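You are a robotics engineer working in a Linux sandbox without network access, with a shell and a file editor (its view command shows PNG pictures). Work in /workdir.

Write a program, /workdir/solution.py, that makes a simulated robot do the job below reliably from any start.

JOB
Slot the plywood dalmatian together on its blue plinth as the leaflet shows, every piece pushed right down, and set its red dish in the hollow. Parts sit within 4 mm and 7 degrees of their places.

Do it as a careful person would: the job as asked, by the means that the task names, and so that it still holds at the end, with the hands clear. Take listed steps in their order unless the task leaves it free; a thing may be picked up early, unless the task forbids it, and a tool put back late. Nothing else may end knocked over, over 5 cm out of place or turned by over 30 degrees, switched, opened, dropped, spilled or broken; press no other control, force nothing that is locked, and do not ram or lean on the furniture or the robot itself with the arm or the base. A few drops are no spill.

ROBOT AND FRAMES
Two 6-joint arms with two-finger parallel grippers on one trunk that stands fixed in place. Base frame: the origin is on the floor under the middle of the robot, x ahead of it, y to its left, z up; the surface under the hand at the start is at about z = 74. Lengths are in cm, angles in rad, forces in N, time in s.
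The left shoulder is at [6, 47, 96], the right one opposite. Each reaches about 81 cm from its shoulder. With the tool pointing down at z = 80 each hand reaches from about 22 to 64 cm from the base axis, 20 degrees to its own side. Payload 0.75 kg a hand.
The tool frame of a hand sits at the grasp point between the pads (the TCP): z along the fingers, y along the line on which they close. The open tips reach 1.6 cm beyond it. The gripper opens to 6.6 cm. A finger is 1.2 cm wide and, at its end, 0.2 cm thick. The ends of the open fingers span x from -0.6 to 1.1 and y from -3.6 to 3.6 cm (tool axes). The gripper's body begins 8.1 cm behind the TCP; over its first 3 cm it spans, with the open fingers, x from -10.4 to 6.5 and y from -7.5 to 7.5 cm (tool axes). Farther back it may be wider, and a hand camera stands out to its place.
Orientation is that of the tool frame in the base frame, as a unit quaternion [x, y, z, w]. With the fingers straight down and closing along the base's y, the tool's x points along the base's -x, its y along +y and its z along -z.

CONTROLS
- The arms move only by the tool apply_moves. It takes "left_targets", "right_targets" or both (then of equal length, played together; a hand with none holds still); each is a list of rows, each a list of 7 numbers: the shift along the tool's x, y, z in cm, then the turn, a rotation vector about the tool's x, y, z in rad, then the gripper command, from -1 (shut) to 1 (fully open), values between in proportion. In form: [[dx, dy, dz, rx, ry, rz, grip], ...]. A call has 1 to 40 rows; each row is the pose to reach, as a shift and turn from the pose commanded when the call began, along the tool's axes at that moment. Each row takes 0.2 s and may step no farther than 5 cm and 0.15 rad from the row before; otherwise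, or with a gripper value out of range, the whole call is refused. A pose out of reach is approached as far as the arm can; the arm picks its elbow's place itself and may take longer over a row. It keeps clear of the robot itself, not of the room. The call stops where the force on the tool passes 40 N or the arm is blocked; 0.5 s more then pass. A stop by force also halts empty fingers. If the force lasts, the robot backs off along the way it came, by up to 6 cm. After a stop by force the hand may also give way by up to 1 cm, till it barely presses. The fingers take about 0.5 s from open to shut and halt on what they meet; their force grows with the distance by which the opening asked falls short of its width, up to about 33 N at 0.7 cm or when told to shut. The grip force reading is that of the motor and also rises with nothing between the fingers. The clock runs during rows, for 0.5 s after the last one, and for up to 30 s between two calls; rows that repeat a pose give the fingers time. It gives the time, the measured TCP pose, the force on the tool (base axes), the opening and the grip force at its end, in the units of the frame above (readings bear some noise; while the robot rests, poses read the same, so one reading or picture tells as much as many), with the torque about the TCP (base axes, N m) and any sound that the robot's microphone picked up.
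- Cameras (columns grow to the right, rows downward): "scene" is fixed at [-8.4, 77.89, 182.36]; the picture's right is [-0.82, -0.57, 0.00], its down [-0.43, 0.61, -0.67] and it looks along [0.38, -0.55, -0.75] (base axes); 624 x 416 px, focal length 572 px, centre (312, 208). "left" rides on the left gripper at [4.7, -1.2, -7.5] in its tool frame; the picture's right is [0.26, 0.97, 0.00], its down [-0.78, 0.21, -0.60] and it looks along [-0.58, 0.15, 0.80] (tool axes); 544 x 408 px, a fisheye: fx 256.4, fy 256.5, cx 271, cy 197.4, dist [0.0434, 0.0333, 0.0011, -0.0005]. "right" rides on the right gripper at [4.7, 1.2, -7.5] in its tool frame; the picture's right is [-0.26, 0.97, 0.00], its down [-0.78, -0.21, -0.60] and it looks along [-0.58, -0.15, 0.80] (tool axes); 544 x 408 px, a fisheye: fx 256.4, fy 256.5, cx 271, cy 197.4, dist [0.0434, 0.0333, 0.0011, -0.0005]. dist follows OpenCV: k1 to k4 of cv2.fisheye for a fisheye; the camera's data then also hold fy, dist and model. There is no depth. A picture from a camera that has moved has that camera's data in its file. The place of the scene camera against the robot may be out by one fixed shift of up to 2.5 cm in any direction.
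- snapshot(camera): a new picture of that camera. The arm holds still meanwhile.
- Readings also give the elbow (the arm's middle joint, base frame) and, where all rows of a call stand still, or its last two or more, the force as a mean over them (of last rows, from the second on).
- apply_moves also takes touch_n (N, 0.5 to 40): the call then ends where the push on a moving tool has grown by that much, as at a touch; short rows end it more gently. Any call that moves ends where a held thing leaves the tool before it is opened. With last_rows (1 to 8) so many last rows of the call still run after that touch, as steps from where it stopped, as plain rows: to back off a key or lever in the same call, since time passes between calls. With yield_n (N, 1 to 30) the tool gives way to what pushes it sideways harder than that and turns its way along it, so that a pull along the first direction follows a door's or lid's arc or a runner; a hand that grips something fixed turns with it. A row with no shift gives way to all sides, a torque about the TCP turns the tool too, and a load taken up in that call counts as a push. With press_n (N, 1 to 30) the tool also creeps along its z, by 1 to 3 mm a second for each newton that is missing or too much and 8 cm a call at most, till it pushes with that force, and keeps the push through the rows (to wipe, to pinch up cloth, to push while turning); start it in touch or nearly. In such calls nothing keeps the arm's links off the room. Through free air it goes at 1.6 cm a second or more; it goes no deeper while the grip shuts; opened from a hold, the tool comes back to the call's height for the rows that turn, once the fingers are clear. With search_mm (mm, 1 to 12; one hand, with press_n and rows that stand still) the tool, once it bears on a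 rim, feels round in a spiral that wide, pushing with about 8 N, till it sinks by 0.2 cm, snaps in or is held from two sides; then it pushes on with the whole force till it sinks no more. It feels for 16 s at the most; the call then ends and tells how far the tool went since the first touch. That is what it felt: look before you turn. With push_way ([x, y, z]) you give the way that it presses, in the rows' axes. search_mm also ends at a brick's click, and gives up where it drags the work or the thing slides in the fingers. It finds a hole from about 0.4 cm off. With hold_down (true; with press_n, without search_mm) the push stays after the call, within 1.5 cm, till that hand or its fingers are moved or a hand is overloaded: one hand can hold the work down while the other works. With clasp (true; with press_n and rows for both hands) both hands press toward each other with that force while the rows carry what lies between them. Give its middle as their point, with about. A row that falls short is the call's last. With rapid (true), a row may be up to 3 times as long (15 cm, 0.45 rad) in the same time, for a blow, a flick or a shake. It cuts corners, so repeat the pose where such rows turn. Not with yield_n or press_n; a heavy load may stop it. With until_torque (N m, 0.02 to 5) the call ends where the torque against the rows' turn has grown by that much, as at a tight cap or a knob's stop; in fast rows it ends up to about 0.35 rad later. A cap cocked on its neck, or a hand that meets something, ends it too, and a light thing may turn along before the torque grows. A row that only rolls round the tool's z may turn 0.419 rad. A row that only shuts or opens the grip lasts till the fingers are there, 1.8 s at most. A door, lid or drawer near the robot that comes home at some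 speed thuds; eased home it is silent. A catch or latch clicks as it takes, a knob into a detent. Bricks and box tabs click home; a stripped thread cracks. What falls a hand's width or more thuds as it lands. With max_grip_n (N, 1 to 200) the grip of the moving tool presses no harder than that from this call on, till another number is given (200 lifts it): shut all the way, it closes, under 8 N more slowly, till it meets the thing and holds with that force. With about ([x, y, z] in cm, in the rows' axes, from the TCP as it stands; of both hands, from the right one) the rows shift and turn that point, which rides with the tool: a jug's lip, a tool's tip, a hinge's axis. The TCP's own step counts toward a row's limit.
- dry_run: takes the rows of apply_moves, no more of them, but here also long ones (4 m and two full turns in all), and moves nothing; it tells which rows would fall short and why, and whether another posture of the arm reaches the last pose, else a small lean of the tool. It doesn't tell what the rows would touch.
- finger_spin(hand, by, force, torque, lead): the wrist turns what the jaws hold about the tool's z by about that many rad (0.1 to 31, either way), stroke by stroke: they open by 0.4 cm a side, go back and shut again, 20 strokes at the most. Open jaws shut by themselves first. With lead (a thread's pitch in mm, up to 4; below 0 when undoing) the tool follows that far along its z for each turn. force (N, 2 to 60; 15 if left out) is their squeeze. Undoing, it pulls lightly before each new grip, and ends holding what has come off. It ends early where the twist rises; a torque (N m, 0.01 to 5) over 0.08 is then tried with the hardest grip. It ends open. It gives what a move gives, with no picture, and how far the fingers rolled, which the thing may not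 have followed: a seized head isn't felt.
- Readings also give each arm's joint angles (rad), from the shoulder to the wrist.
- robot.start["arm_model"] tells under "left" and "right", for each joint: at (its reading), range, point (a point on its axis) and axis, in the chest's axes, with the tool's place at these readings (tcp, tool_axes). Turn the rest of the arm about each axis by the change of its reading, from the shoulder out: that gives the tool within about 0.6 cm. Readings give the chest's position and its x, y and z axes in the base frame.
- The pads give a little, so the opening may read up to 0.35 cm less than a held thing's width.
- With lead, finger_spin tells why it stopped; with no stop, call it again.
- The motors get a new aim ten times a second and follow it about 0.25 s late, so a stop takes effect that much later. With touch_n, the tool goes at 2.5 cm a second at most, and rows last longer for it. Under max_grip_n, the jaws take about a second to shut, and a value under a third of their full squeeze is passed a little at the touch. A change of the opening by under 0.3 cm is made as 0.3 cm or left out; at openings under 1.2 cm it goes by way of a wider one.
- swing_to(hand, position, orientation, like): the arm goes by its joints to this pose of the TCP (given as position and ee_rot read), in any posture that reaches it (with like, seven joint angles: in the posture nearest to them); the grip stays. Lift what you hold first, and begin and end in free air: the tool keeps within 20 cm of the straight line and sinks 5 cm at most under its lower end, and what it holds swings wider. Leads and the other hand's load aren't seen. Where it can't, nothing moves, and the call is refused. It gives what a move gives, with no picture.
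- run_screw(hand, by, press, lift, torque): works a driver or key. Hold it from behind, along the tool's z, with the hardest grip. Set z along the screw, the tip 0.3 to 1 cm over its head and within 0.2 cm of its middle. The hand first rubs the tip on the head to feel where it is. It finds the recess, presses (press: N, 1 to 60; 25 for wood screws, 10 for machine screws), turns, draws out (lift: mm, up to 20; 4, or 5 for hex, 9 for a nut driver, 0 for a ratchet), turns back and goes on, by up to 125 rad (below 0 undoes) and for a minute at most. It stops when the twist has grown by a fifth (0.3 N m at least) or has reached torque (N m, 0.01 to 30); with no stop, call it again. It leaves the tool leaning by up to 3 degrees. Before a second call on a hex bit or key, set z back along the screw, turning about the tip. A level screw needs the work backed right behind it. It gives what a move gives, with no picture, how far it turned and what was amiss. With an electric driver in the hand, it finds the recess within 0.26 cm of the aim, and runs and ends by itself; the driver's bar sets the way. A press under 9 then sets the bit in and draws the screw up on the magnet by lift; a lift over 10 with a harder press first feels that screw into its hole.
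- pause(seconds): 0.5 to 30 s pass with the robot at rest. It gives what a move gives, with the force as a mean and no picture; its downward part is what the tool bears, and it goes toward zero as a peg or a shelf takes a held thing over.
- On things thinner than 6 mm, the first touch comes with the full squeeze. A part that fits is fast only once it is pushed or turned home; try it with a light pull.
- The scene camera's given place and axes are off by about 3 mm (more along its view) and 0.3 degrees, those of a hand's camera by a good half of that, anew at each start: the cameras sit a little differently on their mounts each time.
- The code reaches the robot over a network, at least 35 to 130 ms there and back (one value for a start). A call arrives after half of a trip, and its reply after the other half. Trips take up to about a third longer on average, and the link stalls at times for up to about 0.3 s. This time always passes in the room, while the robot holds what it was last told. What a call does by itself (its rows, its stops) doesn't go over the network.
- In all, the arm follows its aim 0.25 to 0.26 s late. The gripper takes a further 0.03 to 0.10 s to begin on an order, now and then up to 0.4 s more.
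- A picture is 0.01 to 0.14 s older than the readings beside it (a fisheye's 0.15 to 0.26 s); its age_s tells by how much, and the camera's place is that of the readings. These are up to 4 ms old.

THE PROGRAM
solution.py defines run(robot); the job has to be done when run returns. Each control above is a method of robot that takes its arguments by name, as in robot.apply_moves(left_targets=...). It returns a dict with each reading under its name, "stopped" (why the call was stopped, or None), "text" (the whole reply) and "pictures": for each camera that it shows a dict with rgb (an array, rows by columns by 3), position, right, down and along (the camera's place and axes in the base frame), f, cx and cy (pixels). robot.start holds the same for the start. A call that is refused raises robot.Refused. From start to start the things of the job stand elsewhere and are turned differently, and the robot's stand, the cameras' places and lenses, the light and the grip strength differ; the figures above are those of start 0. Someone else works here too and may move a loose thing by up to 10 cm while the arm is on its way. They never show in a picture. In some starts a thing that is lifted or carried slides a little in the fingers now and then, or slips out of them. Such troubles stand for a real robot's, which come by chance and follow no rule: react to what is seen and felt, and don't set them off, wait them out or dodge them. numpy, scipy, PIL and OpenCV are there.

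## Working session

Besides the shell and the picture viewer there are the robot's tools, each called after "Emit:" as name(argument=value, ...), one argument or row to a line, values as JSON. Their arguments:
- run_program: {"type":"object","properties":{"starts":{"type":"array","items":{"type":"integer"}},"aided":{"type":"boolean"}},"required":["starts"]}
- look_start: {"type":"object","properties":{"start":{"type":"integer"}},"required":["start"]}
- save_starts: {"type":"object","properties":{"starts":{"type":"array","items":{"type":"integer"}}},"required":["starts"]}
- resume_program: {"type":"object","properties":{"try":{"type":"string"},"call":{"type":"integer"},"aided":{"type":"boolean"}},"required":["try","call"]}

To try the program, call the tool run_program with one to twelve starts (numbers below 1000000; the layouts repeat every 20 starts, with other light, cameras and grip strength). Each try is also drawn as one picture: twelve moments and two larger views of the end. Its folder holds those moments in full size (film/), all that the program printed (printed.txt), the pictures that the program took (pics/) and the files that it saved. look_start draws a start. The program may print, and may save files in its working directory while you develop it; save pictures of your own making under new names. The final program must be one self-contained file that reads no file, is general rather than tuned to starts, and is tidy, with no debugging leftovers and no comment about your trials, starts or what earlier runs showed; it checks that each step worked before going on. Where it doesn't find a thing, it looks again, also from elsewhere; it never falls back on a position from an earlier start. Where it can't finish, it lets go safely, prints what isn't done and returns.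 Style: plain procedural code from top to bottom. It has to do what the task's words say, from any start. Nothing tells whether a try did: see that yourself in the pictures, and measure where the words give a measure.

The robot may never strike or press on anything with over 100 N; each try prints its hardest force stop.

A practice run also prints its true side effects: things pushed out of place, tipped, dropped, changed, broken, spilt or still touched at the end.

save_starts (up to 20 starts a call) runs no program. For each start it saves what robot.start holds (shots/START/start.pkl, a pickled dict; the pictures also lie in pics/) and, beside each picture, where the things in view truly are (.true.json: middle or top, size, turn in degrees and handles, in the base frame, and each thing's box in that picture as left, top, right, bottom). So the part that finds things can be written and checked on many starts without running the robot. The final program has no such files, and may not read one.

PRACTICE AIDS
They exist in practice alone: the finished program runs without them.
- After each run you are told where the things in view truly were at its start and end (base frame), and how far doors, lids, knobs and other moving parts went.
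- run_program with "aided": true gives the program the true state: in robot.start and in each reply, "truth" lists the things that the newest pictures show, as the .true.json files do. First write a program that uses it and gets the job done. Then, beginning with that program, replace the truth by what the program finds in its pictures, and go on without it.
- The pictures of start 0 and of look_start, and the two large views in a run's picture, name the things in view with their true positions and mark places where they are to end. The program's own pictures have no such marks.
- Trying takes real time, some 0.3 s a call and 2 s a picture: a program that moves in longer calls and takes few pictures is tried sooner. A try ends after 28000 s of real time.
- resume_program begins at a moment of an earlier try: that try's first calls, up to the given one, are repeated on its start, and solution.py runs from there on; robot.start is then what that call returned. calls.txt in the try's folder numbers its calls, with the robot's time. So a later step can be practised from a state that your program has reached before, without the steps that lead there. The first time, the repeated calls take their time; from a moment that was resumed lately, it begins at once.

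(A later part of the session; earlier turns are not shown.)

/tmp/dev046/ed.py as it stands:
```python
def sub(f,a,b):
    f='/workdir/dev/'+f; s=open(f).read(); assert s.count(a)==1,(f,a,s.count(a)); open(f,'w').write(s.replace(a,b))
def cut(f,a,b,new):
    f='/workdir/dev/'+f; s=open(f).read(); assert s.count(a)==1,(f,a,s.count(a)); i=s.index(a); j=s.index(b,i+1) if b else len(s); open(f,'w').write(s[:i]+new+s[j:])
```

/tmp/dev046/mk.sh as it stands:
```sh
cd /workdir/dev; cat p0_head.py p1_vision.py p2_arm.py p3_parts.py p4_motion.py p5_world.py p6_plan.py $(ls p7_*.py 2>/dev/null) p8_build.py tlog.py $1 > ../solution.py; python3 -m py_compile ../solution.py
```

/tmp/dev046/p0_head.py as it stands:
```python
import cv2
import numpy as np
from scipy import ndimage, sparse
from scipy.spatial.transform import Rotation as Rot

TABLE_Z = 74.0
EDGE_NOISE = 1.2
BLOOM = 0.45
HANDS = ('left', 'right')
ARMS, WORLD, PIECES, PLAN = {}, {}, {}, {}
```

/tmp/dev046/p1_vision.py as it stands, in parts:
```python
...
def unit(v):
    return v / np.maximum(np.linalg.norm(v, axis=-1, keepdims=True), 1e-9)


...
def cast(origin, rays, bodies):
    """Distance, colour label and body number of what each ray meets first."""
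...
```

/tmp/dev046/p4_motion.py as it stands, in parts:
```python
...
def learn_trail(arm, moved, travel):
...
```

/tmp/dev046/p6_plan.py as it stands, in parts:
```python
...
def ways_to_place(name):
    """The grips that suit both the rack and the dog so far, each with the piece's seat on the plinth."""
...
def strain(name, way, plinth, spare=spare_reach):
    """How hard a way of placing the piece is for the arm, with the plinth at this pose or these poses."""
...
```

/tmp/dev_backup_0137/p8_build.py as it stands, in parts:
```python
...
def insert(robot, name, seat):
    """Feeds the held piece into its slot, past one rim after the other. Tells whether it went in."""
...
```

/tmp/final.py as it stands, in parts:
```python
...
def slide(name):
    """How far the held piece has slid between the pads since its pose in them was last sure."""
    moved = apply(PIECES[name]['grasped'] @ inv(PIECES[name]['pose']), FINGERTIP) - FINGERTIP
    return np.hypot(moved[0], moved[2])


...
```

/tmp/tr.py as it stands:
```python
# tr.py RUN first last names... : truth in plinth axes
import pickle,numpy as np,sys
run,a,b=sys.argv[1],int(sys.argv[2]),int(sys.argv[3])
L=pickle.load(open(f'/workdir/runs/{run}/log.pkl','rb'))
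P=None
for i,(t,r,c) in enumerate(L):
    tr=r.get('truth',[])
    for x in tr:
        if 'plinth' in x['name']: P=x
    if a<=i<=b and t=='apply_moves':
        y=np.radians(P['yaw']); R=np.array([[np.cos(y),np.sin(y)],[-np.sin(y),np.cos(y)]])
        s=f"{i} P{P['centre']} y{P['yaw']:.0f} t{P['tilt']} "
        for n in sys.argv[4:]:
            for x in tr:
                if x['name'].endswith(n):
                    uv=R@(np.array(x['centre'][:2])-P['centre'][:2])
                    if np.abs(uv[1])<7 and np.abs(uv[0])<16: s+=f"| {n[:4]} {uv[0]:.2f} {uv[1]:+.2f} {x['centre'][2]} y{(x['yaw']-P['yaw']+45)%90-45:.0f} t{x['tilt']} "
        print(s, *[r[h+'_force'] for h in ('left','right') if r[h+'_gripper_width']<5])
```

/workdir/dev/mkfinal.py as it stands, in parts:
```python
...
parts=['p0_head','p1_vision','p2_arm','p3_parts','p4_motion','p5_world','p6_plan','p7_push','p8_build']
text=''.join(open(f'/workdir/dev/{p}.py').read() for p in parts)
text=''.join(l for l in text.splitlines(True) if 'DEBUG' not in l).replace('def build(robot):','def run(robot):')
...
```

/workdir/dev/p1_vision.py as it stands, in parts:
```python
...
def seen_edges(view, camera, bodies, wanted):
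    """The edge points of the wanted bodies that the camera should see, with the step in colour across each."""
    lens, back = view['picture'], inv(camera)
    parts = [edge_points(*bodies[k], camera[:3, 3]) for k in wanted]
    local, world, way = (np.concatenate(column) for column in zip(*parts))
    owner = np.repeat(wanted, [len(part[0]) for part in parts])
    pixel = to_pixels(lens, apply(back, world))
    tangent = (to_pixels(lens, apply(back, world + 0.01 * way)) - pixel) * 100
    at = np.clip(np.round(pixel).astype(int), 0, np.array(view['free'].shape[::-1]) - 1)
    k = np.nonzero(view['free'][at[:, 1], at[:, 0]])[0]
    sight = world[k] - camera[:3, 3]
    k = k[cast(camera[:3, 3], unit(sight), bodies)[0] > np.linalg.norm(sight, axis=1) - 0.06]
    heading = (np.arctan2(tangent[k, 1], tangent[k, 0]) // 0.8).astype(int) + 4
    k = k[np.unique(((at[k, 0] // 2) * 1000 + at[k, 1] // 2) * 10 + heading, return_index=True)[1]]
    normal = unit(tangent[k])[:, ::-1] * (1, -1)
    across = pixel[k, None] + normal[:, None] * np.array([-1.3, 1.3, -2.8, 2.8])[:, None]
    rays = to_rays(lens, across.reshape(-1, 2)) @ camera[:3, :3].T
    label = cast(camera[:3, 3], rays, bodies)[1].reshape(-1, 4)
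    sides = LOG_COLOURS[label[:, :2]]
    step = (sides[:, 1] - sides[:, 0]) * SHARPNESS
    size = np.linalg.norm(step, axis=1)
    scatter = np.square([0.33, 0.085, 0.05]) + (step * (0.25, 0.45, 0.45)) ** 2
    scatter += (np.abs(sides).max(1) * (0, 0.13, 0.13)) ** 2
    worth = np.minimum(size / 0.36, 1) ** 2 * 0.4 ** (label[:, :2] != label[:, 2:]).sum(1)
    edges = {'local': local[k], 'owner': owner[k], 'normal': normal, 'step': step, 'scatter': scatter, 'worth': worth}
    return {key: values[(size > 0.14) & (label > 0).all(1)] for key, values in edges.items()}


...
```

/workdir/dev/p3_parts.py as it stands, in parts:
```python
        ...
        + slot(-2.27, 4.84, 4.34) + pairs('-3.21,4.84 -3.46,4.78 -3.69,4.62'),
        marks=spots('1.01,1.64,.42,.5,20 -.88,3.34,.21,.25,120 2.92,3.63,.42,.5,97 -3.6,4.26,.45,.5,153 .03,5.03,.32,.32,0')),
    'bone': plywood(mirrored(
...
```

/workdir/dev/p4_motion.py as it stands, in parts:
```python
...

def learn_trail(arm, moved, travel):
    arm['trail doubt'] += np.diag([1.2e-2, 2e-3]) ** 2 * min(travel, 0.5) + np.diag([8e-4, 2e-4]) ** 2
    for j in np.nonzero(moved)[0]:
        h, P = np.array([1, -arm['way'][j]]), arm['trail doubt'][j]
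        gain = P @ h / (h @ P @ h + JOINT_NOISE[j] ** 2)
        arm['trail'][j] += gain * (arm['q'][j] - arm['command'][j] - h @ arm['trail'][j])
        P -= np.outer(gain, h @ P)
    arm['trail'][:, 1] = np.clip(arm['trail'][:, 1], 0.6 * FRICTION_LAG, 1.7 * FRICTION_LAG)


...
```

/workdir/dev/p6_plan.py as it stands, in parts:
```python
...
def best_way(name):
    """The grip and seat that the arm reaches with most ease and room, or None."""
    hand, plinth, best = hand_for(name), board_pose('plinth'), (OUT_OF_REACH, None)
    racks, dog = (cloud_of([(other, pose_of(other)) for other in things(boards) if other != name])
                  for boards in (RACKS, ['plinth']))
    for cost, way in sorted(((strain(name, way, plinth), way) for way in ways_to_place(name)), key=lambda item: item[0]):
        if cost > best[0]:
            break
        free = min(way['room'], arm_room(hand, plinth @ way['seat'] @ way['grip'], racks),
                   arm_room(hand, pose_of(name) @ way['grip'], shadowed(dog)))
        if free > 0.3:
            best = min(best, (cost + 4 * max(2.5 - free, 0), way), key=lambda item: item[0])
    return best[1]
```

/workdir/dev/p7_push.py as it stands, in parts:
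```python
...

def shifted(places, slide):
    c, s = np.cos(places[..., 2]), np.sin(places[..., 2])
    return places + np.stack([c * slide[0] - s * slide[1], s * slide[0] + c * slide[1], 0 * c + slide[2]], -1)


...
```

```bash
cd /workdir/dev; cat > /tmp/e1.py <<'EOF'
import sys
sys.path.insert(0,'/workdir/dev')
from ed import *
sub('p1_vision.py', """    sight = world[k] - camera[:3, 3]
    k = k[cast(camera[:3, 3], unit(sight), bodies)[0] > np.linalg.norm(sight, axis=1) - 0.06]""", """    lines = world[k] - camera[:3, 3]
    k = k[cast(camera[:3, 3], unit(lines), bodies)[0] > np.linalg.norm(lines, axis=1) - 0.06]""")
sub('p4_motion.py', "def learn_trail(arm, moved, travel):", "def learn_trail(arm, moved, swept):")
sub('p4_motion.py', "min(travel, 0.5)", "min(swept, 0.5)")
sub('p7_push.py', """def shifted(places, slide):
    c, s = np.cos(places[..., 2]), np.sin(places[..., 2])
    return places + np.stack([c * slide[0] - s * slide[1], s * slide[0] + c * slide[1], 0 * c + slide[2]], -1)""", """def shifted(places, move):
    c, s = np.cos(places[..., 2]), np.sin(places[..., 2])
    return places + np.stack([c * move[0] - s * move[1], s * move[0] + c * move[1], 0 * c + move[2]], -1)""")
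sub('p3_parts.py', "-3.6,4.26,.45,.5,153 .03,5.03,.32,.32,0')),", "-3.6,4.26,.45,.5,153 '\n                    '.03,5.03,.32,.32,0')),")
sub('p6_plan.py', """    for cost, way in sorted(((strain(name, way, plinth), way) for way in ways_to_place(name)), key=lambda item: item[0]):
""", """    ways = [(strain(name, way, plinth), way) for way in ways_to_place(name)]
    for cost, way in sorted(ways, key=lambda item: item[0]):
""")
sub('p0_head.py', "import cv2\n", '''"""Slots the plywood dalmatian together on its plinth and sets its dish in the hollow.

The hand cameras find the plinth, the racks and the pieces by fitting their outlines to the pictures, which also
corrects the arms' readings. The plinth is slid to where both arms reach it. Then each piece is taken from its rack,
fed into its slot, pressed home and looked at. Lengths are in cm.
"""
import cv2
''')
EOF
python3 /tmp/e1.py; python3 mkfinal.py; sh mk.sh t4.py
```

```text
unused globals set()
undefined set()
2272 lines
```

Emit:
run_program(
  starts=[175,178,179,180,181,182,183,184,185,187,191,192],
  aided=true,
)

```text
start 175: the program ran to its end; ended at 1495 s after 718 calls; force stops 1, the hardest at 40 N; side effects: none; picture: runs/047_start175/film.png
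truly, at the start (base frame, cm): blue dog plinth middle [41.6, 16.6, 75.4], turned -92.0 degrees; hind legs middle [46.8, 53.7, 80.7], turned -90.0 degrees; front legs middle [46.8, 45.5, 80.7], turned -90.0 degrees; rump middle [46.8, 38.3, 77.9], turned -90.0 degrees; large rib middle [39.3, 53.7, 78.2], turned -90.0 degrees; small rib middle [39.3, 45.7, 77.4], turned -90.0 degrees; large rib middle [39.3, 38.5, 78.2], turned -90.0 degrees; black ears middle [31.8, 53.7, 77.3], turned -90.0 degrees; large rib middle [31.8, 45.5, 78.2], turned -90.0 degrees; small rib middle [31.8, 38.3, 77.4], turned -90.0 degrees; backbone middle [47.3, -14.1, 78.4], turned -82.0 degrees; dog head middle [39.0, -9.1, 78.5], turned -82.0 degrees; dog tail middle [40.3, -17.4, 78.5], turned -82.0 degrees; red collar middle [41.2, -23.6, 77.7], turned -82.0 degrees; plywood bone middle [31.6, -10.2, 76.7], turned -82.0 degrees; toy dog dish middle [34.1, -21.1, 76.4], turned -82.0 degrees
truly, at the end (base frame, cm): blue dog plinth middle [30.7, 2.1, 75.3], turned 8.0 degrees; hind legs middle [37.3, 3.0, 81.1], turned 98.0 degrees; front legs middle [24.2, 1.3, 81.0], turned 98.0 degrees; rump middle [39.5, 3.3, 85.3], turned -83.0 degrees; large rib middle [26.4, 1.6, 84.7], turned 97.0 degrees; small rib middle [33.0, 2.4, 85.1], turned 97.0 degrees; large rib middle [28.6, 1.9, 84.7], turned 98.0 degrees; black ears middle [21.4, 0.9, 94.1], turned 98.0 degrees; large rib middle [30.8, 2.1, 84.7], turned 97.0 degrees; small rib middle [35.2, 2.7, 85.1], turned -83.0 degrees; backbone middle [30.2, 2.1, 85.9], turned 7.0 degrees; dog head middle [19.9, 0.7, 92.3], turned 8.0 degrees; dog tail middle [39.9, 3.3, 89.1], turned 7.0 degrees; red collar middle [21.8, 1.0, 89.0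], turned -82.0 degrees; plywood bone middle [17.6, 0.4, 93.3], turned -82.0 degrees; toy dog dish middle [20.0, -2.7, 77.2], turned 111.0 degrees
The dog is built and its dish is set.

start 178: the program ran to its end; ended at 1365 s after 733 calls; force stops 0; side effects: none; picture: runs/047_start178/film.png
truly, at the start (base frame, cm): blue dog plinth middle [37.4, 9.4, 75.4], turned -91.0 degrees; hind legs middle [47.3, 48.7, 80.7], turned -89.0 degrees; front legs middle [47.5, 40.5, 80.7], turned -89.0 degrees; rump middle [47.6, 33.3, 77.9], turned -89.0 degrees; large rib middle [39.8, 48.5, 78.2], turned -89.0 degrees; small rib middle [40.0, 40.5, 77.4], turned -89.0 degrees; large rib middle [40.1, 33.3, 78.2], turned -89.0 degrees; black ears middle [32.3, 48.5, 77.3], turned -89.0 degrees; large rib middle [32.5, 40.2, 78.2], turned -89.0 degrees; small rib middle [32.6, 33.0, 77.4], turned -89.0 degrees; backbone middle [47.7, -19.5, 78.4], turned -84.0 degrees; dog head middle [39.6, -14.1, 78.5], turned -84.0 degrees; dog tail middle [40.4, -22.5, 78.5], turned -84.0 degrees; red collar middle [41.0, -28.7, 77.7], turned -84.0 degrees; plywood bone middle [32.1, -14.8, 76.7], turned -84.0 degrees; toy dog dish middle [34.1, -25.9, 76.4], turned -84.0 degrees
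truly, at the end (base frame, cm): blue dog plinth middle [32.9, -2.3, 75.4], turned 7.0 degrees; hind legs middle [39.7, -1.5, 81.1], turned 97.0 degrees; front legs middle [26.6, -3.0, 81.1], turned 97.0 degrees; rump middle [41.9, -1.2, 85.3], turned -83.0 degrees; large rib middle [28.8, -2.8, 84.8], turned 97.0 degrees; small rib middle [35.3, -2.0, 85.2], turned 97.0 degrees; large rib middle [30.9, -2.5, 84.8], turned 97.0 degrees; black ears middle [23.9, -3.4, 94.2], turned 97.0 degrees; large rib middle [33.2, -2.3, 84.8], turned 97.0 degrees; small rib middle [37.5, -1.7, 85.2], turned 96.0 degrees; backbone middle [32.6, -2.3, 86.0], turned 7.0 degrees; dog head middle [22.4, -3.6, 92.5], turned 7.0 degrees; dog tail middle [42.4, -1.2, 89.1], turned 6.0 degrees; red collar middle [24.2, -3.3, 89.1], turned -84.0 degrees; plywood bone middle [20.1, -3.8, 93.5], turned -83.0 degrees; toy dog dish middle [22.2, -6.8, 77.4], turned 114.0 degrees
The dog is built and its dish is set.

start 179: the program ran to its end; ended at 1252 s after 624 calls; force stops 0; side effects: none; picture: runs/047_start179/film.png
truly, at the start (base frame, cm): blue dog plinth middle [43.6, 10.0, 75.4], turned -62.0 degrees; hind legs middle [56.8, 48.7, 80.7], turned -90.0 degrees; front legs middle [56.8, 40.5, 80.7], turned -90.0 degrees; rump middle [56.8, 33.3, 77.9], turned -90.0 degrees; large rib middle [49.3, 48.6, 78.2], turned -90.0 degrees; small rib middle [49.3, 40.7, 77.4], turned -90.0 degrees; large rib middle [49.3, 33.4, 78.2], turned -90.0 degrees; black ears middle [41.8, 48.7, 77.3], turned -90.0 degrees; large rib middle [41.8, 40.4, 78.2], turned -90.0 degrees; small rib middle [41.8, 33.3, 77.4], turned -90.0 degrees; backbone middle [57.7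, -20.3, 78.4], turned -89.0 degrees; dog head middle [50.1, -14.2, 78.5], turned -89.0 degrees; dog tail middle [50.2, -22.6, 78.5], turned -89.0 degrees; red collar middle [50.4, -28.9, 77.7], turned -89.0 degrees; plywood bone middle [42.6, -14.4, 76.7], turned -89.0 degrees; toy dog dish middle [43.7, -25.6, 76.4], turned -89.0 degrees
truly, at the end (base frame, cm): blue dog plinth middle [40.9, -2.6, 75.3], turned 6.0 degrees; hind legs middle [47.6, -1.9, 81.1], turned 96.0 degrees; front legs middle [34.5, -3.2, 81.0], turned -84.0 degrees; rump middle [49.8, -1.7, 85.3], turned -84.0 degrees; large rib middle [36.6, -3.0, 84.7], turned 95.0 degrees; small rib middle [43.2, -2.4, 85.1], turned 96.0 degrees; large rib middle [38.8, -2.8, 84.7], turned -85.0 degrees; black ears middle [31.7, -3.4, 94.1], turned -84.0 degrees; large rib middle [41.0, -2.6, 84.7], turned 95.0 degrees; small rib middle [45.4, -2.2, 85.1], turned 96.0 degrees; backbone middle [40.4, -2.6, 85.9], turned 6.0 degrees; dog head middle [30.1, -3.6, 92.3], turned 6.0 degrees; dog tail middle [50.2, -1.7, 89.1], turned 6.0 degrees; red collar middle [32.0, -3.4, 89.0], turned -84.0 degrees; plywood bone middle [27.9, -3.8, 93.3], turned -84.0 degrees; toy dog dish middle [30.1, -7.0, 77.2], turned 34.0 degrees
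The dog is built and its dish is set.

start 180: the program ran to its end; ended at 1222 s after 613 calls; force stops 0; side effects: none; picture: runs/047_start180/film.png
truly, at the start (base frame, cm): blue dog plinth middle [44.3, 3.8, 75.4], turned -140.0 degrees; hind legs middle [51.8, 43.7, 80.7], turned -90.0 degrees; front legs middle [51.8, 35.5, 80.7], turned -90.0 degrees; rump middle [51.8, 28.3, 77.9], turned -90.0 degrees; large rib middle [44.3, 43.6, 78.2], turned -90.0 degrees; small rib middle [44.3, 35.7, 77.4], turned -90.0 degrees; large rib middle [44.3, 28.4, 78.2], turned -90.0 degrees; black ears middle [36.8, 43.7, 77.3], turned -90.0 degrees; large rib middle [36.8, 35.4, 78.2], turned -90.0 degrees; small rib middle [36.8, 28.3, 77.4], turned -90.0 degrees; backbone middle [52.9, -26.5, 78.4], turned -92.0 degrees; dog head middle [45.6, -20.0, 78.5], turned -92.0 degrees; dog tail middle [45.3, -28.4, 78.5], turned -92.0 degrees; red collar middle [45.0, -34.6, 77.7], turned -92.0 degrees; plywood bone middle [38.1, -19.6, 76.7], turned -92.0 degrees; toy dog dish middle [38.6, -30.9, 76.4], turned -92.0 degrees
truly, at the end (base frame, cm): blue dog plinth middle [35.9, -2.0, 75.3], turned -175.0 degrees; hind legs middle [29.0, -2.7, 81.0], turned -85.0 degrees; front legs middle [42.2, -1.4, 81.1], turned 95.0 degrees; rump middle [26.8, -2.8, 85.2], turned -85.0 degrees; large rib middle [39.9, -1.6, 84.7], turned 95.0 degrees; small rib middle [33.4, -2.2, 85.1], turned 96.0 degrees; large rib middle [37.8, -1.8, 84.7], turned -84.0 degrees; black ears middle [44.8, -1.2, 94.2], turned 95.0 degrees; large rib middle [35.6, -2.0, 84.7], turned 96.0 degrees; small rib middle [31.2, -2.4, 85.1], turned 96.0 degrees; backbone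 middle [36.2, -2.0, 85.9], turned -175.0 degrees; dog head middle [46.3, -1.0, 92.5], turned -175.0 degrees; dog tail middle [26.3, -3.0, 88.9], turned -175.0 degrees; red collar middle [44.5, -1.2, 89.1], turned -85.0 degrees; plywood bone middle [48.5, -0.8, 93.5], turned -85.0 degrees; toy dog dish middle [46.7, 2.3, 77.4], turned -32.0 degrees
The dog is built and its dish is set.

start 181: the program ran to its end; ended at 1229 s after 609 calls; force stops 0; side effects: none; picture: runs/047_start181/film.png
truly, at the start (base frame, cm): blue dog plinth middle [38.1, 12.3, 75.4], turned -87.0 degrees; hind legs middle [46.8, 48.7, 80.7], turned -90.0 degrees; front legs middle [46.8, 40.5, 80.7], turned -90.0 degrees; rump middle [46.8, 33.3, 77.9], turned -90.0 degrees; large rib middle [39.3, 48.7, 78.2], turned -90.0 degrees; small rib middle [39.3, 40.7, 77.4], turned -90.0 degrees; large rib middle [39.3, 33.5, 78.2], turned -90.0 degrees; black ears middle [31.8, 48.7, 77.3], turned -90.0 degrees; large rib middle [31.8, 40.5, 78.2], turned -90.0 degrees; small rib middle [31.8, 33.3, 77.4], turned -90.0 degrees; backbone middle [50.4, -19.3, 78.4], turned -90.0 degrees; dog head middle [42.9, -13.1, 78.5], turned -90.0 degrees; dog tail middle [42.9, -21.5, 78.5], turned -90.0 degrees; red collar middle [42.9, -27.8, 77.7], turned -90.0 degrees; plywood bone middle [35.4, -13.1, 76.7], turned -90.0 degrees; toy dog dish middle [36.3, -24.3, 76.4], turned -90.0 degrees
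truly, at the end (base frame, cm): blue dog plinth middle [31.9, -0.7, 75.4], turned 1.0 degrees; hind legs middle [38.7, -0.6, 81.1], turned -89.0 degrees; front legs middle [25.5, -0.9, 81.1], turned 91.0 degrees; rump middle [40.9, -0.6, 85.3], turned 90.0 degrees; large rib middle [27.7, -0.8, 84.8], turned 91.0 degrees; small rib middle [34.3, -0.7, 85.2], turned 91.0 degrees; large rib middle [29.9, -0.8, 84.8], turned 91.0 degrees; black ears middle [22.7, -0.9, 94.2], turned 91.0 degrees; large rib middle [32.1, -0.7, 84.8], turned 91.0 degrees; small rib middle [36.5, -0.7, 85.2], turned -89.0 degrees; backbone middle [31.5, -0.7, 86.0], turned 1.0 degrees; dog head middle [21.1, -0.8, 92.5], turned 1.0 degrees; dog tail middle [41.3, -0.6, 89.1], turned 0.0 degrees; red collar middle [23.1, -0.9, 89.1], turned -89.0 degrees; plywood bone middle [18.9, -0.9, 93.5], turned -90.0 degrees; toy dog dish middle [20.8, -4.2, 77.4], turned 110.0 degrees
The dog is built and its dish is set.

start 182: the program ran to its end; ended at 216 s after 72 calls; force stops 0; side effects: none; picture: runs/047_start182/film.png
truly, at the start (base frame, cm): blue dog plinth middle [49.5, 0.3, 75.4], turned -98.0 degrees; hind legs middle [56.8, 38.7, 80.7], turned -90.0 degrees; front legs middle [56.8, 30.5, 80.7], turned -90.0 degrees; rump middle [56.8, 23.3, 77.9], turned -90.0 degrees; large rib middle [49.3, 38.6, 78.2], turned -90.0 degrees; small rib middle [49.3, 30.7, 77.4], turned -90.0 degrees; large rib middle [49.3, 23.4, 78.2], turned -90.0 degrees; black ears middle [41.8, 38.7, 77.3], turned -90.0 degrees; large rib middle [41.8, 30.4, 78.2], turned -90.0 degrees; small rib middle [41.8, 23.3, 77.4], turned -90.0 degrees; backbone middle [57.7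, -30.4, 78.4], turned -89.0 degrees; dog head middle [50.1, -24.3, 78.5], turned -89.0 degrees; dog tail middle [50.3, -32.7, 78.5], turned -89.0 degrees; red collar middle [50.4, -39.0, 77.7], turned -89.0 degrees; plywood bone middle [42.6, -24.5, 76.7], turned -89.0 degrees; toy dog dish middle [43.7, -35.7, 76.4], turned -89.0 degrees
truly, at the end (base frame, cm): blue dog plinth middle [58.2, -1.9, 75.4], turned -102.0 degrees; hind legs middle [56.8, 38.7, 80.7], turned -90.0 degrees; front legs middle [56.8, 30.5, 80.7], turned -90.0 degrees; rump middle [56.8, 23.3, 77.9], turned -90.0 degrees; large rib middle [49.3, 38.6, 78.2], turned -90.0 degrees; small rib middle [49.3, 30.7, 77.4], turned -90.0 degrees; large rib middle [49.3, 23.4, 78.2], turned -90.0 degrees; black ears middle [41.8, 38.7, 77.3], turned -90.0 degrees; large rib middle [41.8, 30.4, 78.2], turned -90.0 degrees; small rib middle [41.8, 23.3, 77.4], turned -90.0 degrees; backbone middle [57.7, -30.4, 78.4], turned -89.0 degrees; dog head middle [50.1, -24.3, 78.5], turned -89.0 degrees; dog tail middle [50.3, -32.7, 78.5], turned -89.0 degrees; red collar middle [50.4, -39.0, 77.7], turned -89.0 degrees; plywood bone middle [42.6, -24.5, 76.7], turned -89.0 degrees; toy dog dish middle [43.7, -35.7, 76.4], turned -89.0 degrees
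Not done: dish, front legs, hind legs, backbone, large rib a, large rib b, large rib c, small rib a, small rib b, collar, rump, tail, head, bone, ears

start 183: the program ran to its end; ended at 1455 s after 759 calls; force stops 0; side effects: none; picture: runs/047_start183/film.png
truly, at the start (base frame, cm): blue dog plinth middle [41.6, 0.5, 75.4], turned 2.0 degrees; hind legs middle [46.8, 38.7, 80.7], turned -90.0 degrees; front legs middle [46.8, 30.5, 80.7], turned -90.0 degrees; rump middle [46.8, 23.3, 77.9], turned -90.0 degrees; large rib middle [39.3, 38.6, 78.2], turned -90.0 degrees; small rib middle [39.3, 30.7, 77.4], turned -90.0 degrees; large rib middle [39.3, 23.4, 78.2], turned -90.0 degrees; black ears middle [31.8, 38.7, 77.3], turned -90.0 degrees; large rib middle [31.8, 30.4, 78.2], turned -90.0 degrees; small rib middle [31.8, 23.3, 77.4], turned -90.0 degrees; backbone middle [47.2, -29.6, 78.4], turned -94.0 degrees; dog head middle [40.2, -22.9, 78.5], turned -94.0 degrees; dog tail middle [39.6, -31.3, 78.5], turned -94.0 degrees; red collar middle [39.1, -37.5, 77.7], turned -94.0 degrees; plywood bone middle [32.7, -22.3, 76.7], turned -94.0 degrees; toy dog dish middle [32.8, -33.5, 76.4], turned -94.0 degrees
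truly, at the end (base frame, cm): blue dog plinth middle [33.9, 0.5, 75.4], turned 33.0 degrees; hind legs middle [39.6, 4.3, 81.1], turned -57.0 degrees; front legs middle [28.6, -3.0, 81.1], turned -56.0 degrees; rump middle [41.4, 5.5, 85.3], turned -56.0 degrees; large rib middle [30.4, -1.8, 84.8], turned 124.0 degrees; small rib middle [35.9, 1.8, 85.2], turned 124.0 degrees; large rib middle [32.2, -0.6, 84.8], turned -56.0 degrees; black ears middle [26.3, -4.6, 94.2], turned 123.0 degrees; large rib middle [34.1, 0.6, 84.8], turned 124.0 degrees; small rib middle [37.7, 3.1, 85.2], turned 124.0 degrees; backbone middle [33.6, 0.3, 86.0], turned 34.0 degrees; dog head middle [25.0, -5.4, 92.5], turned 33.0 degrees; dog tail middle [41.8, 5.8, 89.1], turned 34.0 degrees; red collar middle [26.6, -4.3, 89.1], turned -57.0 degrees; plywood bone middle [23.1, -6.6, 93.5], turned -57.0 degrees; toy dog dish middle [26.4, -8.5, 77.4], turned 82.0 degrees
The dog is built and its dish is set.

start 184: the program ran to its end; ended at 1438 s after 681 calls; force stops 0; side effects: none; picture: runs/047_start184/film.png
truly, at the start (base frame, cm): blue dog plinth middle [47.6, 11.5, 75.4], turned -98.0 degrees; hind legs middle [51.8, 48.7, 80.7], turned -90.0 degrees; front legs middle [51.8, 40.5, 80.7], turned -90.0 degrees; rump middle [51.8, 33.3, 77.9], turned -90.0 degrees; large rib middle [44.3, 48.6, 78.2], turned -90.0 degrees; small rib middle [44.3, 40.7, 77.4], turned -90.0 degrees; large rib middle [44.3, 33.4, 78.2], turned -90.0 degrees; black ears middle [36.8, 48.7, 77.3], turned -90.0 degrees; large rib middle [36.8, 40.4, 78.2], turned -90.0 degrees; small rib middle [36.8, 33.3, 77.4], turned -90.0 degrees; backbone middle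 [55.1, -20.2, 78.4], turned -83.0 degrees; dog head middle [46.9, -14.9, 78.5], turned -83.0 degrees; plywood bone middle [39.5, -15.8, 76.7], turned -83.0 degrees; toy dog dish middle [41.7, -26.8, 76.4], turned -83.0 degrees; backbone holder middle [46.8, -21.2, 75.2], turned -83.0 degrees; rib holder middle [43.5, 41.5, 75.2], turned -90.0 degrees
truly, at the end (base frame, cm): blue dog plinth middle [35.3, -3.3, 75.4], turned 13.0 degrees; hind legs middle [41.9, -1.7, 81.1], turned 103.0 degrees; front legs middle [29.1, -4.8, 81.1], turned -77.0 degrees; rump middle [44.0, -1.2, 85.3], turned 103.0 degrees; large rib middle [31.2, -4.3, 84.8], turned 103.0 degrees; small rib middle [37.6, -2.7, 85.2], turned -77.0 degrees; large rib middle [33.3, -3.8, 84.8], turned -77.0 degrees; black ears middle [26.3, -5.4, 94.2], turned 103.0 degrees; large rib middle [35.5, -3.2, 84.8], turned 103.0 degrees; small rib middle [39.7, -2.2, 85.2], turned 103.0 degrees; backbone middle [34.9, -3.4, 86.0], turned 13.0 degrees; dog head middle [24.8, -5.7, 92.5], turned 13.0 degrees; dog tail middle [44.5, -1.1, 89.1], turned 13.0 degrees; red collar middle [26.7, -5.3, 89.1], turned -77.0 degrees; plywood bone middle [22.6, -6.2, 93.5], turned -77.0 degrees; toy dog dish middle [25.1, -9.0, 77.4], turned 80.0 degrees
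The dog is built and its dish is set.

start 185: the program ran to its end; ended at 1093 s after 547 calls; force stops 0; side effects: none; picture: runs/047_start185/film.png
truly, at the start (base frame, cm): blue dog plinth middle [43.3, 2.6, 75.4], turned 10.0 degrees; hind legs middle [51.8, 43.7, 80.7], turned -90.0 degrees; front legs middle [51.8, 35.5, 80.7], turned -90.0 degrees; rump middle [51.8, 28.3, 77.9], turned -90.0 degrees; large rib middle [44.3, 43.6, 78.2], turned -90.0 degrees; small rib middle [44.3, 35.7, 77.4], turned -90.0 degrees; large rib middle [44.3, 28.4, 78.2], turned -90.0 degrees; black ears middle [36.8, 43.7, 77.3], turned -90.0 degrees; large rib middle [36.8, 35.4, 78.2], turned -90.0 degrees; small rib middle [36.8, 28.3, 77.4], turned -90.0 degrees; backbone middle [52.5, -26.8, 78.4], turned -93.0 degrees; dog head middle [45.3, -20.2, 78.5], turned -93.0 degrees; dog tail middle [44.9, -28.6, 78.5], turned -93.0 degrees; red collar middle [44.6, -34.8, 77.7], turned -93.0 degrees; plywood bone middle [37.8, -19.8, 76.7], turned -93.0 degrees; toy dog dish middle [38.2, -31.0, 76.4], turned -93.0 degrees
truly, at the end (base frame, cm): blue dog plinth middle [38.1, -2.9, 75.4], turned 26.0 degrees; hind legs middle [44.2, 0.1, 81.1], turned 116.0 degrees; front legs middle [32.3, -5.7, 81.1], turned -64.0 degrees; rump middle [46.2, 1.0, 85.3], turned -64.0 degrees; large rib middle [34.3, -4.7, 84.8], turned 116.0 degrees; small rib middle [40.3, -1.9, 85.2], turned 116.0 degrees; large rib middle [36.3, -3.8, 84.8], turned 116.0 degrees; black ears middle [29.9, -6.9, 94.2], turned 116.0 degrees; large rib middle [38.3, -2.8, 84.8], turned 116.0 degrees; small rib middle [42.2, -0.9, 85.2], turned 115.0 degrees; backbone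 middle [37.7, -3.1, 86.0], turned 26.0 degrees; dog head middle [28.5, -7.6, 92.5], turned 26.0 degrees; dog tail middle [46.7, 1.2, 89.1], turned 26.0 degrees; red collar middle [30.2, -6.7, 89.1], turned -64.0 degrees; plywood bone middle [26.5, -8.6, 93.5], turned -64.0 degrees; toy dog dish middle [29.4, -10.7, 77.4], turned 31.0 degrees
The dog is built and its dish is set.

start 187: the program ran to its end; ended at 1132 s after 563 calls; force stops 0; side effects: none; picture: runs/047_start187/film.png
truly, at the start (base frame, cm): blue dog plinth middle [44.4, 4.7, 75.4], turned -22.0 degrees; hind legs middle [51.8, 43.7, 80.7], turned -90.0 degrees; front legs middle [51.8, 35.5, 80.7], turned -90.0 degrees; rump middle [51.8, 28.3, 77.9], turned -90.0 degrees; large rib middle [44.3, 43.7, 78.2], turned -90.0 degrees; small rib middle [44.3, 35.7, 77.4], turned -90.0 degrees; large rib middle [44.3, 28.5, 78.2], turned -90.0 degrees; black ears middle [36.8, 43.7, 77.3], turned -90.0 degrees; large rib middle [36.8, 35.5, 78.2], turned -90.0 degrees; small rib middle [36.8, 28.3, 77.4], turned -90.0 degrees; backbone middle [53.7, -30.8, 78.4], turned -109.0 degrees; dog head middle [48.6, -22.5, 78.5], turned -109.0 degrees; dog tail middle [45.9, -30.5, 78.5], turned -109.0 degrees; red collar middle [43.9, -36.4, 77.7], turned -109.0 degrees; plywood bone middle [41.5, -20.1, 76.7], turned -109.0 degrees; toy dog dish middle [38.8, -31.0, 76.4], turned -109.0 degrees
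truly, at the end (base frame, cm): blue dog plinth middle [36.4, -2.3, 75.4], turned 15.0 degrees; hind legs middle [43.0, -0.6, 81.1], turned 105.0 degrees; front legs middle [30.3, -4.0, 81.1], turned -75.0 degrees; rump middle [45.2, -0.1, 85.3], turned -75.0 degrees; large rib middle [32.4, -3.4, 84.8], turned 105.0 degrees; small rib middle [38.8, -1.8, 85.2], turned 104.0 degrees; large rib middle [34.5, -2.8, 84.8], turned 104.0 degrees; black ears middle [27.6, -4.7, 94.2], turned -75.0 degrees; large rib middle [36.7, -2.3, 84.8], turned 104.0 degrees; small rib middle [40.9, -1.2, 85.2], turned 104.0 degrees; backbone middle [36.1, -2.5, 86.0], turned 15.0 degrees; dog head middle [26.2, -5.1, 92.5], turned 16.0 degrees; dog tail middle [45.6, 0.0, 89.1], turned 15.0 degrees; red collar middle [28.0, -4.6, 89.1], turned -75.0 degrees; plywood bone middle [23.9, -5.7, 93.5], turned -76.0 degrees; toy dog dish middle [26.5, -8.3, 77.4], turned 62.0 degrees
The dog is built and its dish is set.

start 191: the program ran to its end; ended at 1364 s after 695 calls; force stops 0; side effects: none; picture: runs/047_start191/film.png
truly, at the start (base frame, cm): blue dog plinth middle [45.7, 14.6, 75.4], turned -134.0 degrees; hind legs middle [51.8, 53.7, 80.7], turned -90.0 degrees; front legs middle [51.8, 45.5, 80.7], turned -90.0 degrees; rump middle [51.8, 38.3, 77.9], turned -90.0 degrees; large rib middle [44.3, 53.7, 78.2], turned -90.0 degrees; small rib middle [44.3, 45.7, 77.4], turned -90.0 degrees; large rib middle [44.3, 38.5, 78.2], turned -90.0 degrees; black ears middle [36.8, 53.7, 77.3], turned -90.0 degrees; large rib middle [36.8, 45.5, 78.2], turned -90.0 degrees; small rib middle [36.8, 38.3, 77.4], turned -90.0 degrees; backbone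 middle [52.3, -15.6, 78.4], turned -89.0 degrees; dog head middle [44.7, -9.6, 78.5], turned -89.0 degrees; dog tail middle [44.8, -18.0, 78.5], turned -89.0 degrees; red collar middle [44.9, -24.2, 77.7], turned -89.0 degrees; plywood bone middle [37.2, -9.7, 76.7], turned -89.0 degrees; toy dog dish middle [38.2, -20.8, 76.4], turned -89.0 degrees
truly, at the end (base frame, cm): blue dog plinth middle [34.1, 3.3, 75.3], turned 180.0 degrees; hind legs middle [27.2, 3.3, 81.0], turned 90.0 degrees; front legs middle [40.4, 3.2, 81.1], turned 90.0 degrees; rump middle [25.0, 3.3, 85.1], turned -90.0 degrees; large rib middle [38.2, 3.3, 84.7], turned 90.0 degrees; small rib middle [31.6, 3.3, 85.1], turned 90.0 degrees; large rib middle [36.0, 3.3, 84.7], turned 90.0 degrees; black ears middle [43.1, 3.1, 94.2], turned 90.0 degrees; large rib middle [33.8, 3.3, 84.7], turned 90.0 degrees; small rib middle [29.4, 3.3, 85.0], turned 90.0 degrees; backbone middle [34.4, 3.3, 85.9], turned 180.0 degrees; dog head middle [44.6, 3.1, 92.4], turned 180.0 degrees; dog tail middle [24.5, 3.3, 88.9], turned 180.0 degrees; red collar middle [42.7, 3.2, 89.1], turned -90.0 degrees; plywood bone middle [46.9, 3.0, 93.5], turned -91.0 degrees; toy dog dish middle [45.2, 6.5, 77.4], turned -13.0 degrees
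The dog is built and its dish is set.

start 192: the program ran to its end; ended at 1391 s after 670 calls; force stops 0; side effects: none; picture: runs/047_start192/film.png
truly, at the start (base frame, cm): blue dog plinth middle [52.7, 3.1, 75.4], turned -148.0 degrees; hind legs middle [61.8, 43.7, 80.7], turned -90.0 degrees; front legs middle [61.8, 35.5, 80.7], turned -90.0 degrees; rump middle [61.8, 28.3, 77.9], turned -90.0 degrees; large rib middle [54.3, 43.7, 78.2], turned -90.0 degrees; small rib middle [54.3, 35.7, 77.4], turned -90.0 degrees; large rib middle [54.3, 28.5, 78.2], turned -90.0 degrees; black ears middle [46.8, 43.7, 77.3], turned -90.0 degrees; large rib middle [46.8, 35.5, 78.2], turned -90.0 degrees; small rib middle [46.8, 28.3, 77.4], turned -90.0 degrees; backbone middle [64.6, -25.0, 78.4], turned -92.0 degrees; dog head middle [57.3, -18.5, 78.5], turned -92.0 degrees; dog tail middle [57.0, -26.9, 78.5], turned -92.0 degrees; red collar middle [56.7, -33.2, 77.7], turned -92.0 degrees; plywood bone middle [49.8, -18.2, 76.7], turned -92.0 degrees; toy dog dish middle [50.3, -29.5, 76.4], turned -92.0 degrees
truly, at the end (base frame, cm): blue dog plinth middle [38.0, -7.3, 75.4], turned -87.0 degrees; hind legs middle [38.4, -14.1, 81.1], turned 3.0 degrees; front legs middle [37.7, -0.9, 81.1], turned 3.0 degrees; rump middle [38.4, -16.3, 85.3], turned 3.0 degrees; large rib middle [37.8, -3.1, 84.8], turned 3.0 degrees; small rib middle [38.1, -9.7, 85.2], turned 3.0 degrees; large rib middle [37.9, -5.3, 84.8], turned 3.0 degrees; black ears middle [37.5, 1.9, 94.2], turned 3.0 degrees; large rib middle [38.0, -7.5, 84.8], turned 0.0 degrees; small rib middle [38.2, -11.9, 85.2], turned 3.0 degrees; backbone middle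 [38.0, -6.9, 86.0], turned -87.0 degrees; dog head middle [37.5, 3.4, 92.5], turned -87.0 degrees; dog tail middle [38.4, -16.8, 89.1], turned -87.0 degrees; red collar middle [37.6, 1.5, 89.1], turned -177.0 degrees; plywood bone middle [37.4, 5.7, 93.5], turned -177.0 degrees; toy dog dish middle [34.2, 3.7, 77.4], turned -36.0 degrees
The dog is built and its dish is set.
```

```bash
cd /workdir; cut -c1-200 runs/047_start182/debug.txt | head -70; for s in 042_start142 043_start162 046_start162; do grep -h "PUSH\|^ \[.*\]\] " runs/$s/debug.txt | cut -c1-150; done; python3 /tmp/tr.py 047_start182 18 72 plinth | cut -c1-120 | uniq -f1 | head -40
```

```text
survey [[ 49.92   0.5  261.98]
 [ 48.95  31.73 270.09]
 [ 49.96 -30.42 270.85]] 29.00 68.00
##### dish 18
NOTE 23 None ['left hand out of reach, approached as far as the arm can: row 5 (row 5: joint 2 at its end (1 is at the shoulder); short by 0.7 cm and 0.0 rad)']
NOTE 24 None ['left hand out of reach, approached as far as the arm can: row 2 (row 2: joint 2 at its end (1 is at the shoulder); short by 0.8 cm and 0.0 rad)']
FIND plinth [ 50.68   0.09 260.81]
FOUND #37 [ 56.24  -2.12 259.12]
PUSH 37 left ((-13.3, 6.5, 90), np.float64(9.0)) [27] [ 50.68   0.09 260.81] [ 2.9  -8.34 38.39] [ 1.29  5.84 -1.68] [0.66]
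   shove [0.34 0.17 0.21] [ 0.86 -0.09] [-8.5, 5.6, 2.4]
   shove [0.39 0.35 0.19] [1.64 0.13] [-7.6, 6.0, 2.6]
   shove [0.04 0.17 0.03] [1.55 0.42] [-4.6, 1.4, -0.1]
PUSH 46 left ((-13.3, -6.5, -90), np.float64(0.75)) [0] [ 55.23  -0.84 259.06] [ 0.02  0.75 -3.2 ] [ 0.01  0.72 -3.89] [1.41]
   shove [0.23 0.25 0.31] [0.87 0.83] [-5.5, -4.7, 1.5]
   shove [0.   0.07 0.06] [0.95 1.  ] [-5.0, -4.9, 1.9]
   shove [0.09 0.09 0.03] [1.29 1.32] [-4.6, -4.4, 1.6]
PUSH 56 right ((15, -5.2, 0), np.float64(1.5)) [3] [ 56.1   -0.98 255.62] [-1.5   0.03 -2.65] [-0.06  2.96  1.19] [-0.74]
FIND plinth [ 58.01  -1.24 256.75]
FOUND #71 [ 58.99  -1.84 256.36]
PUSH 71 left ((-7, -6.5, -90), np.float64(0.75)) [0] [ 58.01  -1.24 256.75] [ 0.01  0.75 -2.15] [ 0.36  1.09 -0.38] [-0.85]
===== dish None 209.80 72
FAILED dish right rack False
DONE ['dish', 'front legs', 'hind legs', 'backbone', 'large rib a', 'large rib b', 'large rib c', 'small rib a', 'small rib b', 'collar', 'rump', 'tail', 'head', 'bone', 'ears'] 216.20
 [ 49.99 -30.44 270.79]] 29.50 68.00
PUSH 47 left ((-13.3, 6.5, 90), np.float64(9.75)) [27] [ 49.88   0.56 261.98] [ 3.39 -8.92 41.59] [ 3.77 -8.64 39.49] [0.33]
PUSH 68 right ((10, -6.5, -90), np.float64(7.5)) [0] [ 40.78  -1.79 301.61] [-1.77  7.21 27.56] [-2.09  7.35 28.57] [3.6]
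PUSH 96 left ((-13.3, 6.5, 90), np.float64(11.25)) [0] [ 45.83   3.82 330.48] [ 4.44 -9.98 47.99] [  4.97 -10.14  46.68] [2.44]
PUSH 115 right ((2, -6.5, -90), np.float64(8.25)) [3] [ 45.1   -7.31 377.15] [-0.54  8.23  7.57] [-0.54  8.17  9.82] [0.85]
PUSH 533 left ((7, 6.5, 90), np.float64(9.0)) [4] [ 41.96   0.21 387.05] [ -1.99  -8.7  -25.81] [ -1.58  -8.56 -26.72] [3.53]
19 P[49.5, 0.3, 75.4] y-98 t0 | plin 0.00 +0.00 75.4 y0 t0 
20 P[49.5, 0.3, 75.4] y-98 t0 | plin 0.00 +0.00 75.4 y0 t0  [-6.1, 3.8, 1.3]
21 P[55.2, -1.1, 75.4] y-99 t0 | plin 0.00 +0.00 75.4 y0 t0  [-8.5, 6.7, 0.8]
23 P[57.2, -1.7, 75.4] y-98 t0 | plin 0.00 +0.00 75.4 y0 t0  [2.3, -1.4, 1.2]
24 P[57.2, -1.7, 75.4] y-98 t0 | plin 0.00 +0.00 75.4 y0 t0  [1.8, -0.7, 2.1]
25 P[57.2, -1.7, 75.4] y-98 t0 | plin 0.00 +0.00 75.4 y0 t0  [-3.8, 2.9, -1.6]
26 P[57.2, -1.7, 75.4] y-98 t0 | plin 0.00 +0.00 75.4 y0 t0  [8.7, -7.0, -1.5]
28 P[57.2, -1.7, 75.4] y-98 t0 | plin 0.00 +0.00 75.4 y0 t0  [4.4, -4.3, 2.0]
29 P[57.2, -1.7, 75.4] y-98 t0 | plin 0.00 +0.00 75.4 y0 t0  [2.5, -3.2, 0.9]
30 P[57.2, -1.7, 75.4] y-98 t0 | plin 0.00 +0.00 75.4 y0 t0  [4.9, -4.5, 1.9]
32 P[57.2, -1.7, 75.4] y-98 t0 | plin 0.00 +0.00 75.4 y0 t0  [1.6, -0.1, 2.5]
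34 P[57.2, -1.7, 75.4] y-98 t0 | plin 0.00 +0.00 75.4 y0 t0  [-4.4, 4.2, -2.6]
36 P[57.2, -1.7, 75.4] y-98 t0 | plin 0.00 +0.00 75.4 y0 t0  [4.1, -2.8, 2.5]
38 P[57.2, -1.7, 75.4] y-98 t0 | plin 0.00 +0.00 75.4 y0 t0  [1.5, -1.5, 1.8]
40 P[57.2, -1.7, 75.4] y-98 t0 | plin 0.00 +0.00 75.4 y0 t0  [0.7, -1.7, 1.8]
41 P[57.3, -1.7, 75.4] y-99 t0 | plin 0.00 +0.00 75.4 y0 t0  [-8.5, 5.6, 2.4]
42 P[58.0, -1.9, 75.4] y-102 t0 | plin 0.00 +0.00 75.4 y0 t0  [-7.6, 6.0, 2.6]
43 P[58.2, -1.9, 75.4] y-102 t0 | plin 0.00 +0.00 75.4 y0 t0  [-4.6, 1.4, -0.1]
44 P[58.2, -1.9, 75.4] y-102 t0 | plin 0.00 +0.00 75.4 y0 t0  [5.3, -5.5, -3.2]
45 P[58.2, -1.9, 75.4] y-102 t0 | plin 0.00 +0.00 75.4 y0 t0  [-0.5, 0.6, -4.6]
47 P[58.2, -1.9, 75.4] y-102 t0 | plin 0.00 +0.00 75.4 y0 t0  [0.8, -3.0, 1.9]
48 P[58.2, -1.9, 75.4] y-102 t0 | plin 0.00 +0.00 75.4 y0 t0  [2.3, -1.9, 0.7] [1.5, 2.1, 1.6]
50 P[58.2, -1.9, 75.4] y-102 t0 | plin 0.00 +0.00 75.4 y0 t0  [1.3, -1.4, 0.8] [0.9, 1.3, 2.3]
51 P[58.2, -1.9, 75.4] y-102 t0 | plin 0.00 +0.00 75.4 y0 t0  [1.7, -1.3, 0.3] [-5.5, -4.7, 1.5]
52 P[58.2, -1.9, 75.4] y-102 t0 | plin 0.00 +0.00 75.4 y0 t0  [2.2, -0.3, 0.3] [-5.0, -4.9, 1.9]
53 P[58.2, -1.9, 75.4] y-102 t0 | plin 0.00 +0.00 75.4 y0 t0  [0.9, -1.4, 1.4] [-4.6, -4.4, 1.6]
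54 P[58.2, -1.9, 75.4] y-102 t0 | plin 0.00 +0.00 75.4 y0 t0  [1.3, -0.2, 1.1] [2.3, 2.4, -3.6]
55 P[58.2, -1.9, 75.4] y-102 t0 | plin 0.00 +0.00 75.4 y0 t0  [2.3, 0.2, 0.8] [-0.4, -0.3, -3.2]
57 P[58.2, -1.9, 75.4] y-102 t0 | plin 0.00 +0.00 75.4 y0 t0  [1.3, -1.1, 1.0] [3.3, 1.9, 2.1]
58 P[58.2, -1.9, 75.4] y-102 t0 | plin 0.00 +0.00 75.4 y0 t0  [-0.2, -0.9, 2.9] [2.4, 1.3, 1.8]
59 P[58.2, -1.9, 75.4] y-102 t0 | plin 0.00 +0.00 75.4 y0 t0  [-5.8, 7.3, 1.7] [2.2, 0.5, 1.2]
60 P[58.2, -1.9, 75.4] y-102 t0 | plin 0.00 +0.00 75.4 y0 t0  [0.2, 1.0, -2.3] [3.0, 0.8, 1.9]
62 P[58.2, -1.9, 75.4] y-102 t0 | plin 0.00 +0.00 75.4 y0 t0  [2.7, -3.1, 7.5] [1.3, 0.6, 1.3]
63 P[58.2, -1.9, 75.4] y-102 t0 | plin 0.00 +0.00 75.4 y0 t0  [-0.6, 1.0, 17.5] [2.1, 1.5, 0.0]
64 P[58.2, -1.9, 75.4] y-102 t0 | plin 0.00 +0.00 75.4 y0 t0  [6.2, -5.9, -3.5] [1.9, 1.2, 2.0]
65 P[58.2, -1.9, 75.4] y-102 t0 | plin 0.00 +0.00 75.4 y0 t0  [0.1, 1.8, -2.6] [1.7, 1.1, 0.4]
66 P[58.2, -1.9, 75.4] y-102 t0 | plin 0.00 +0.00 75.4 y0 t0  [0.0, 0.7, -3.5] [1.4, 1.2, 1.0]
68 P[58.2, -1.9, 75.4] y-102 t0 | plin 0.00 +0.00 75.4 y0 t0  [3.5, -4.4, 1.7] [1.0, -0.4, 0.6]
70 P[58.2, -1.9, 75.4] y-102 t0 | plin 0.00 +0.00 75.4 y0 t0  [1.4, -0.5, 2.5] [1.5, 1.9, -0.2]
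72 P[58.2, -1.9, 75.4] y-102 t0 | plin 0.00 +0.00 75.4 y0 t0  [2.1, -2.3, 2.3] [0.6, 1.1, -0.3]grep: runs/042_start142/debug.txt: No such file or directory
grep: runs/046_start162/debug.txt: No such file or directory
```

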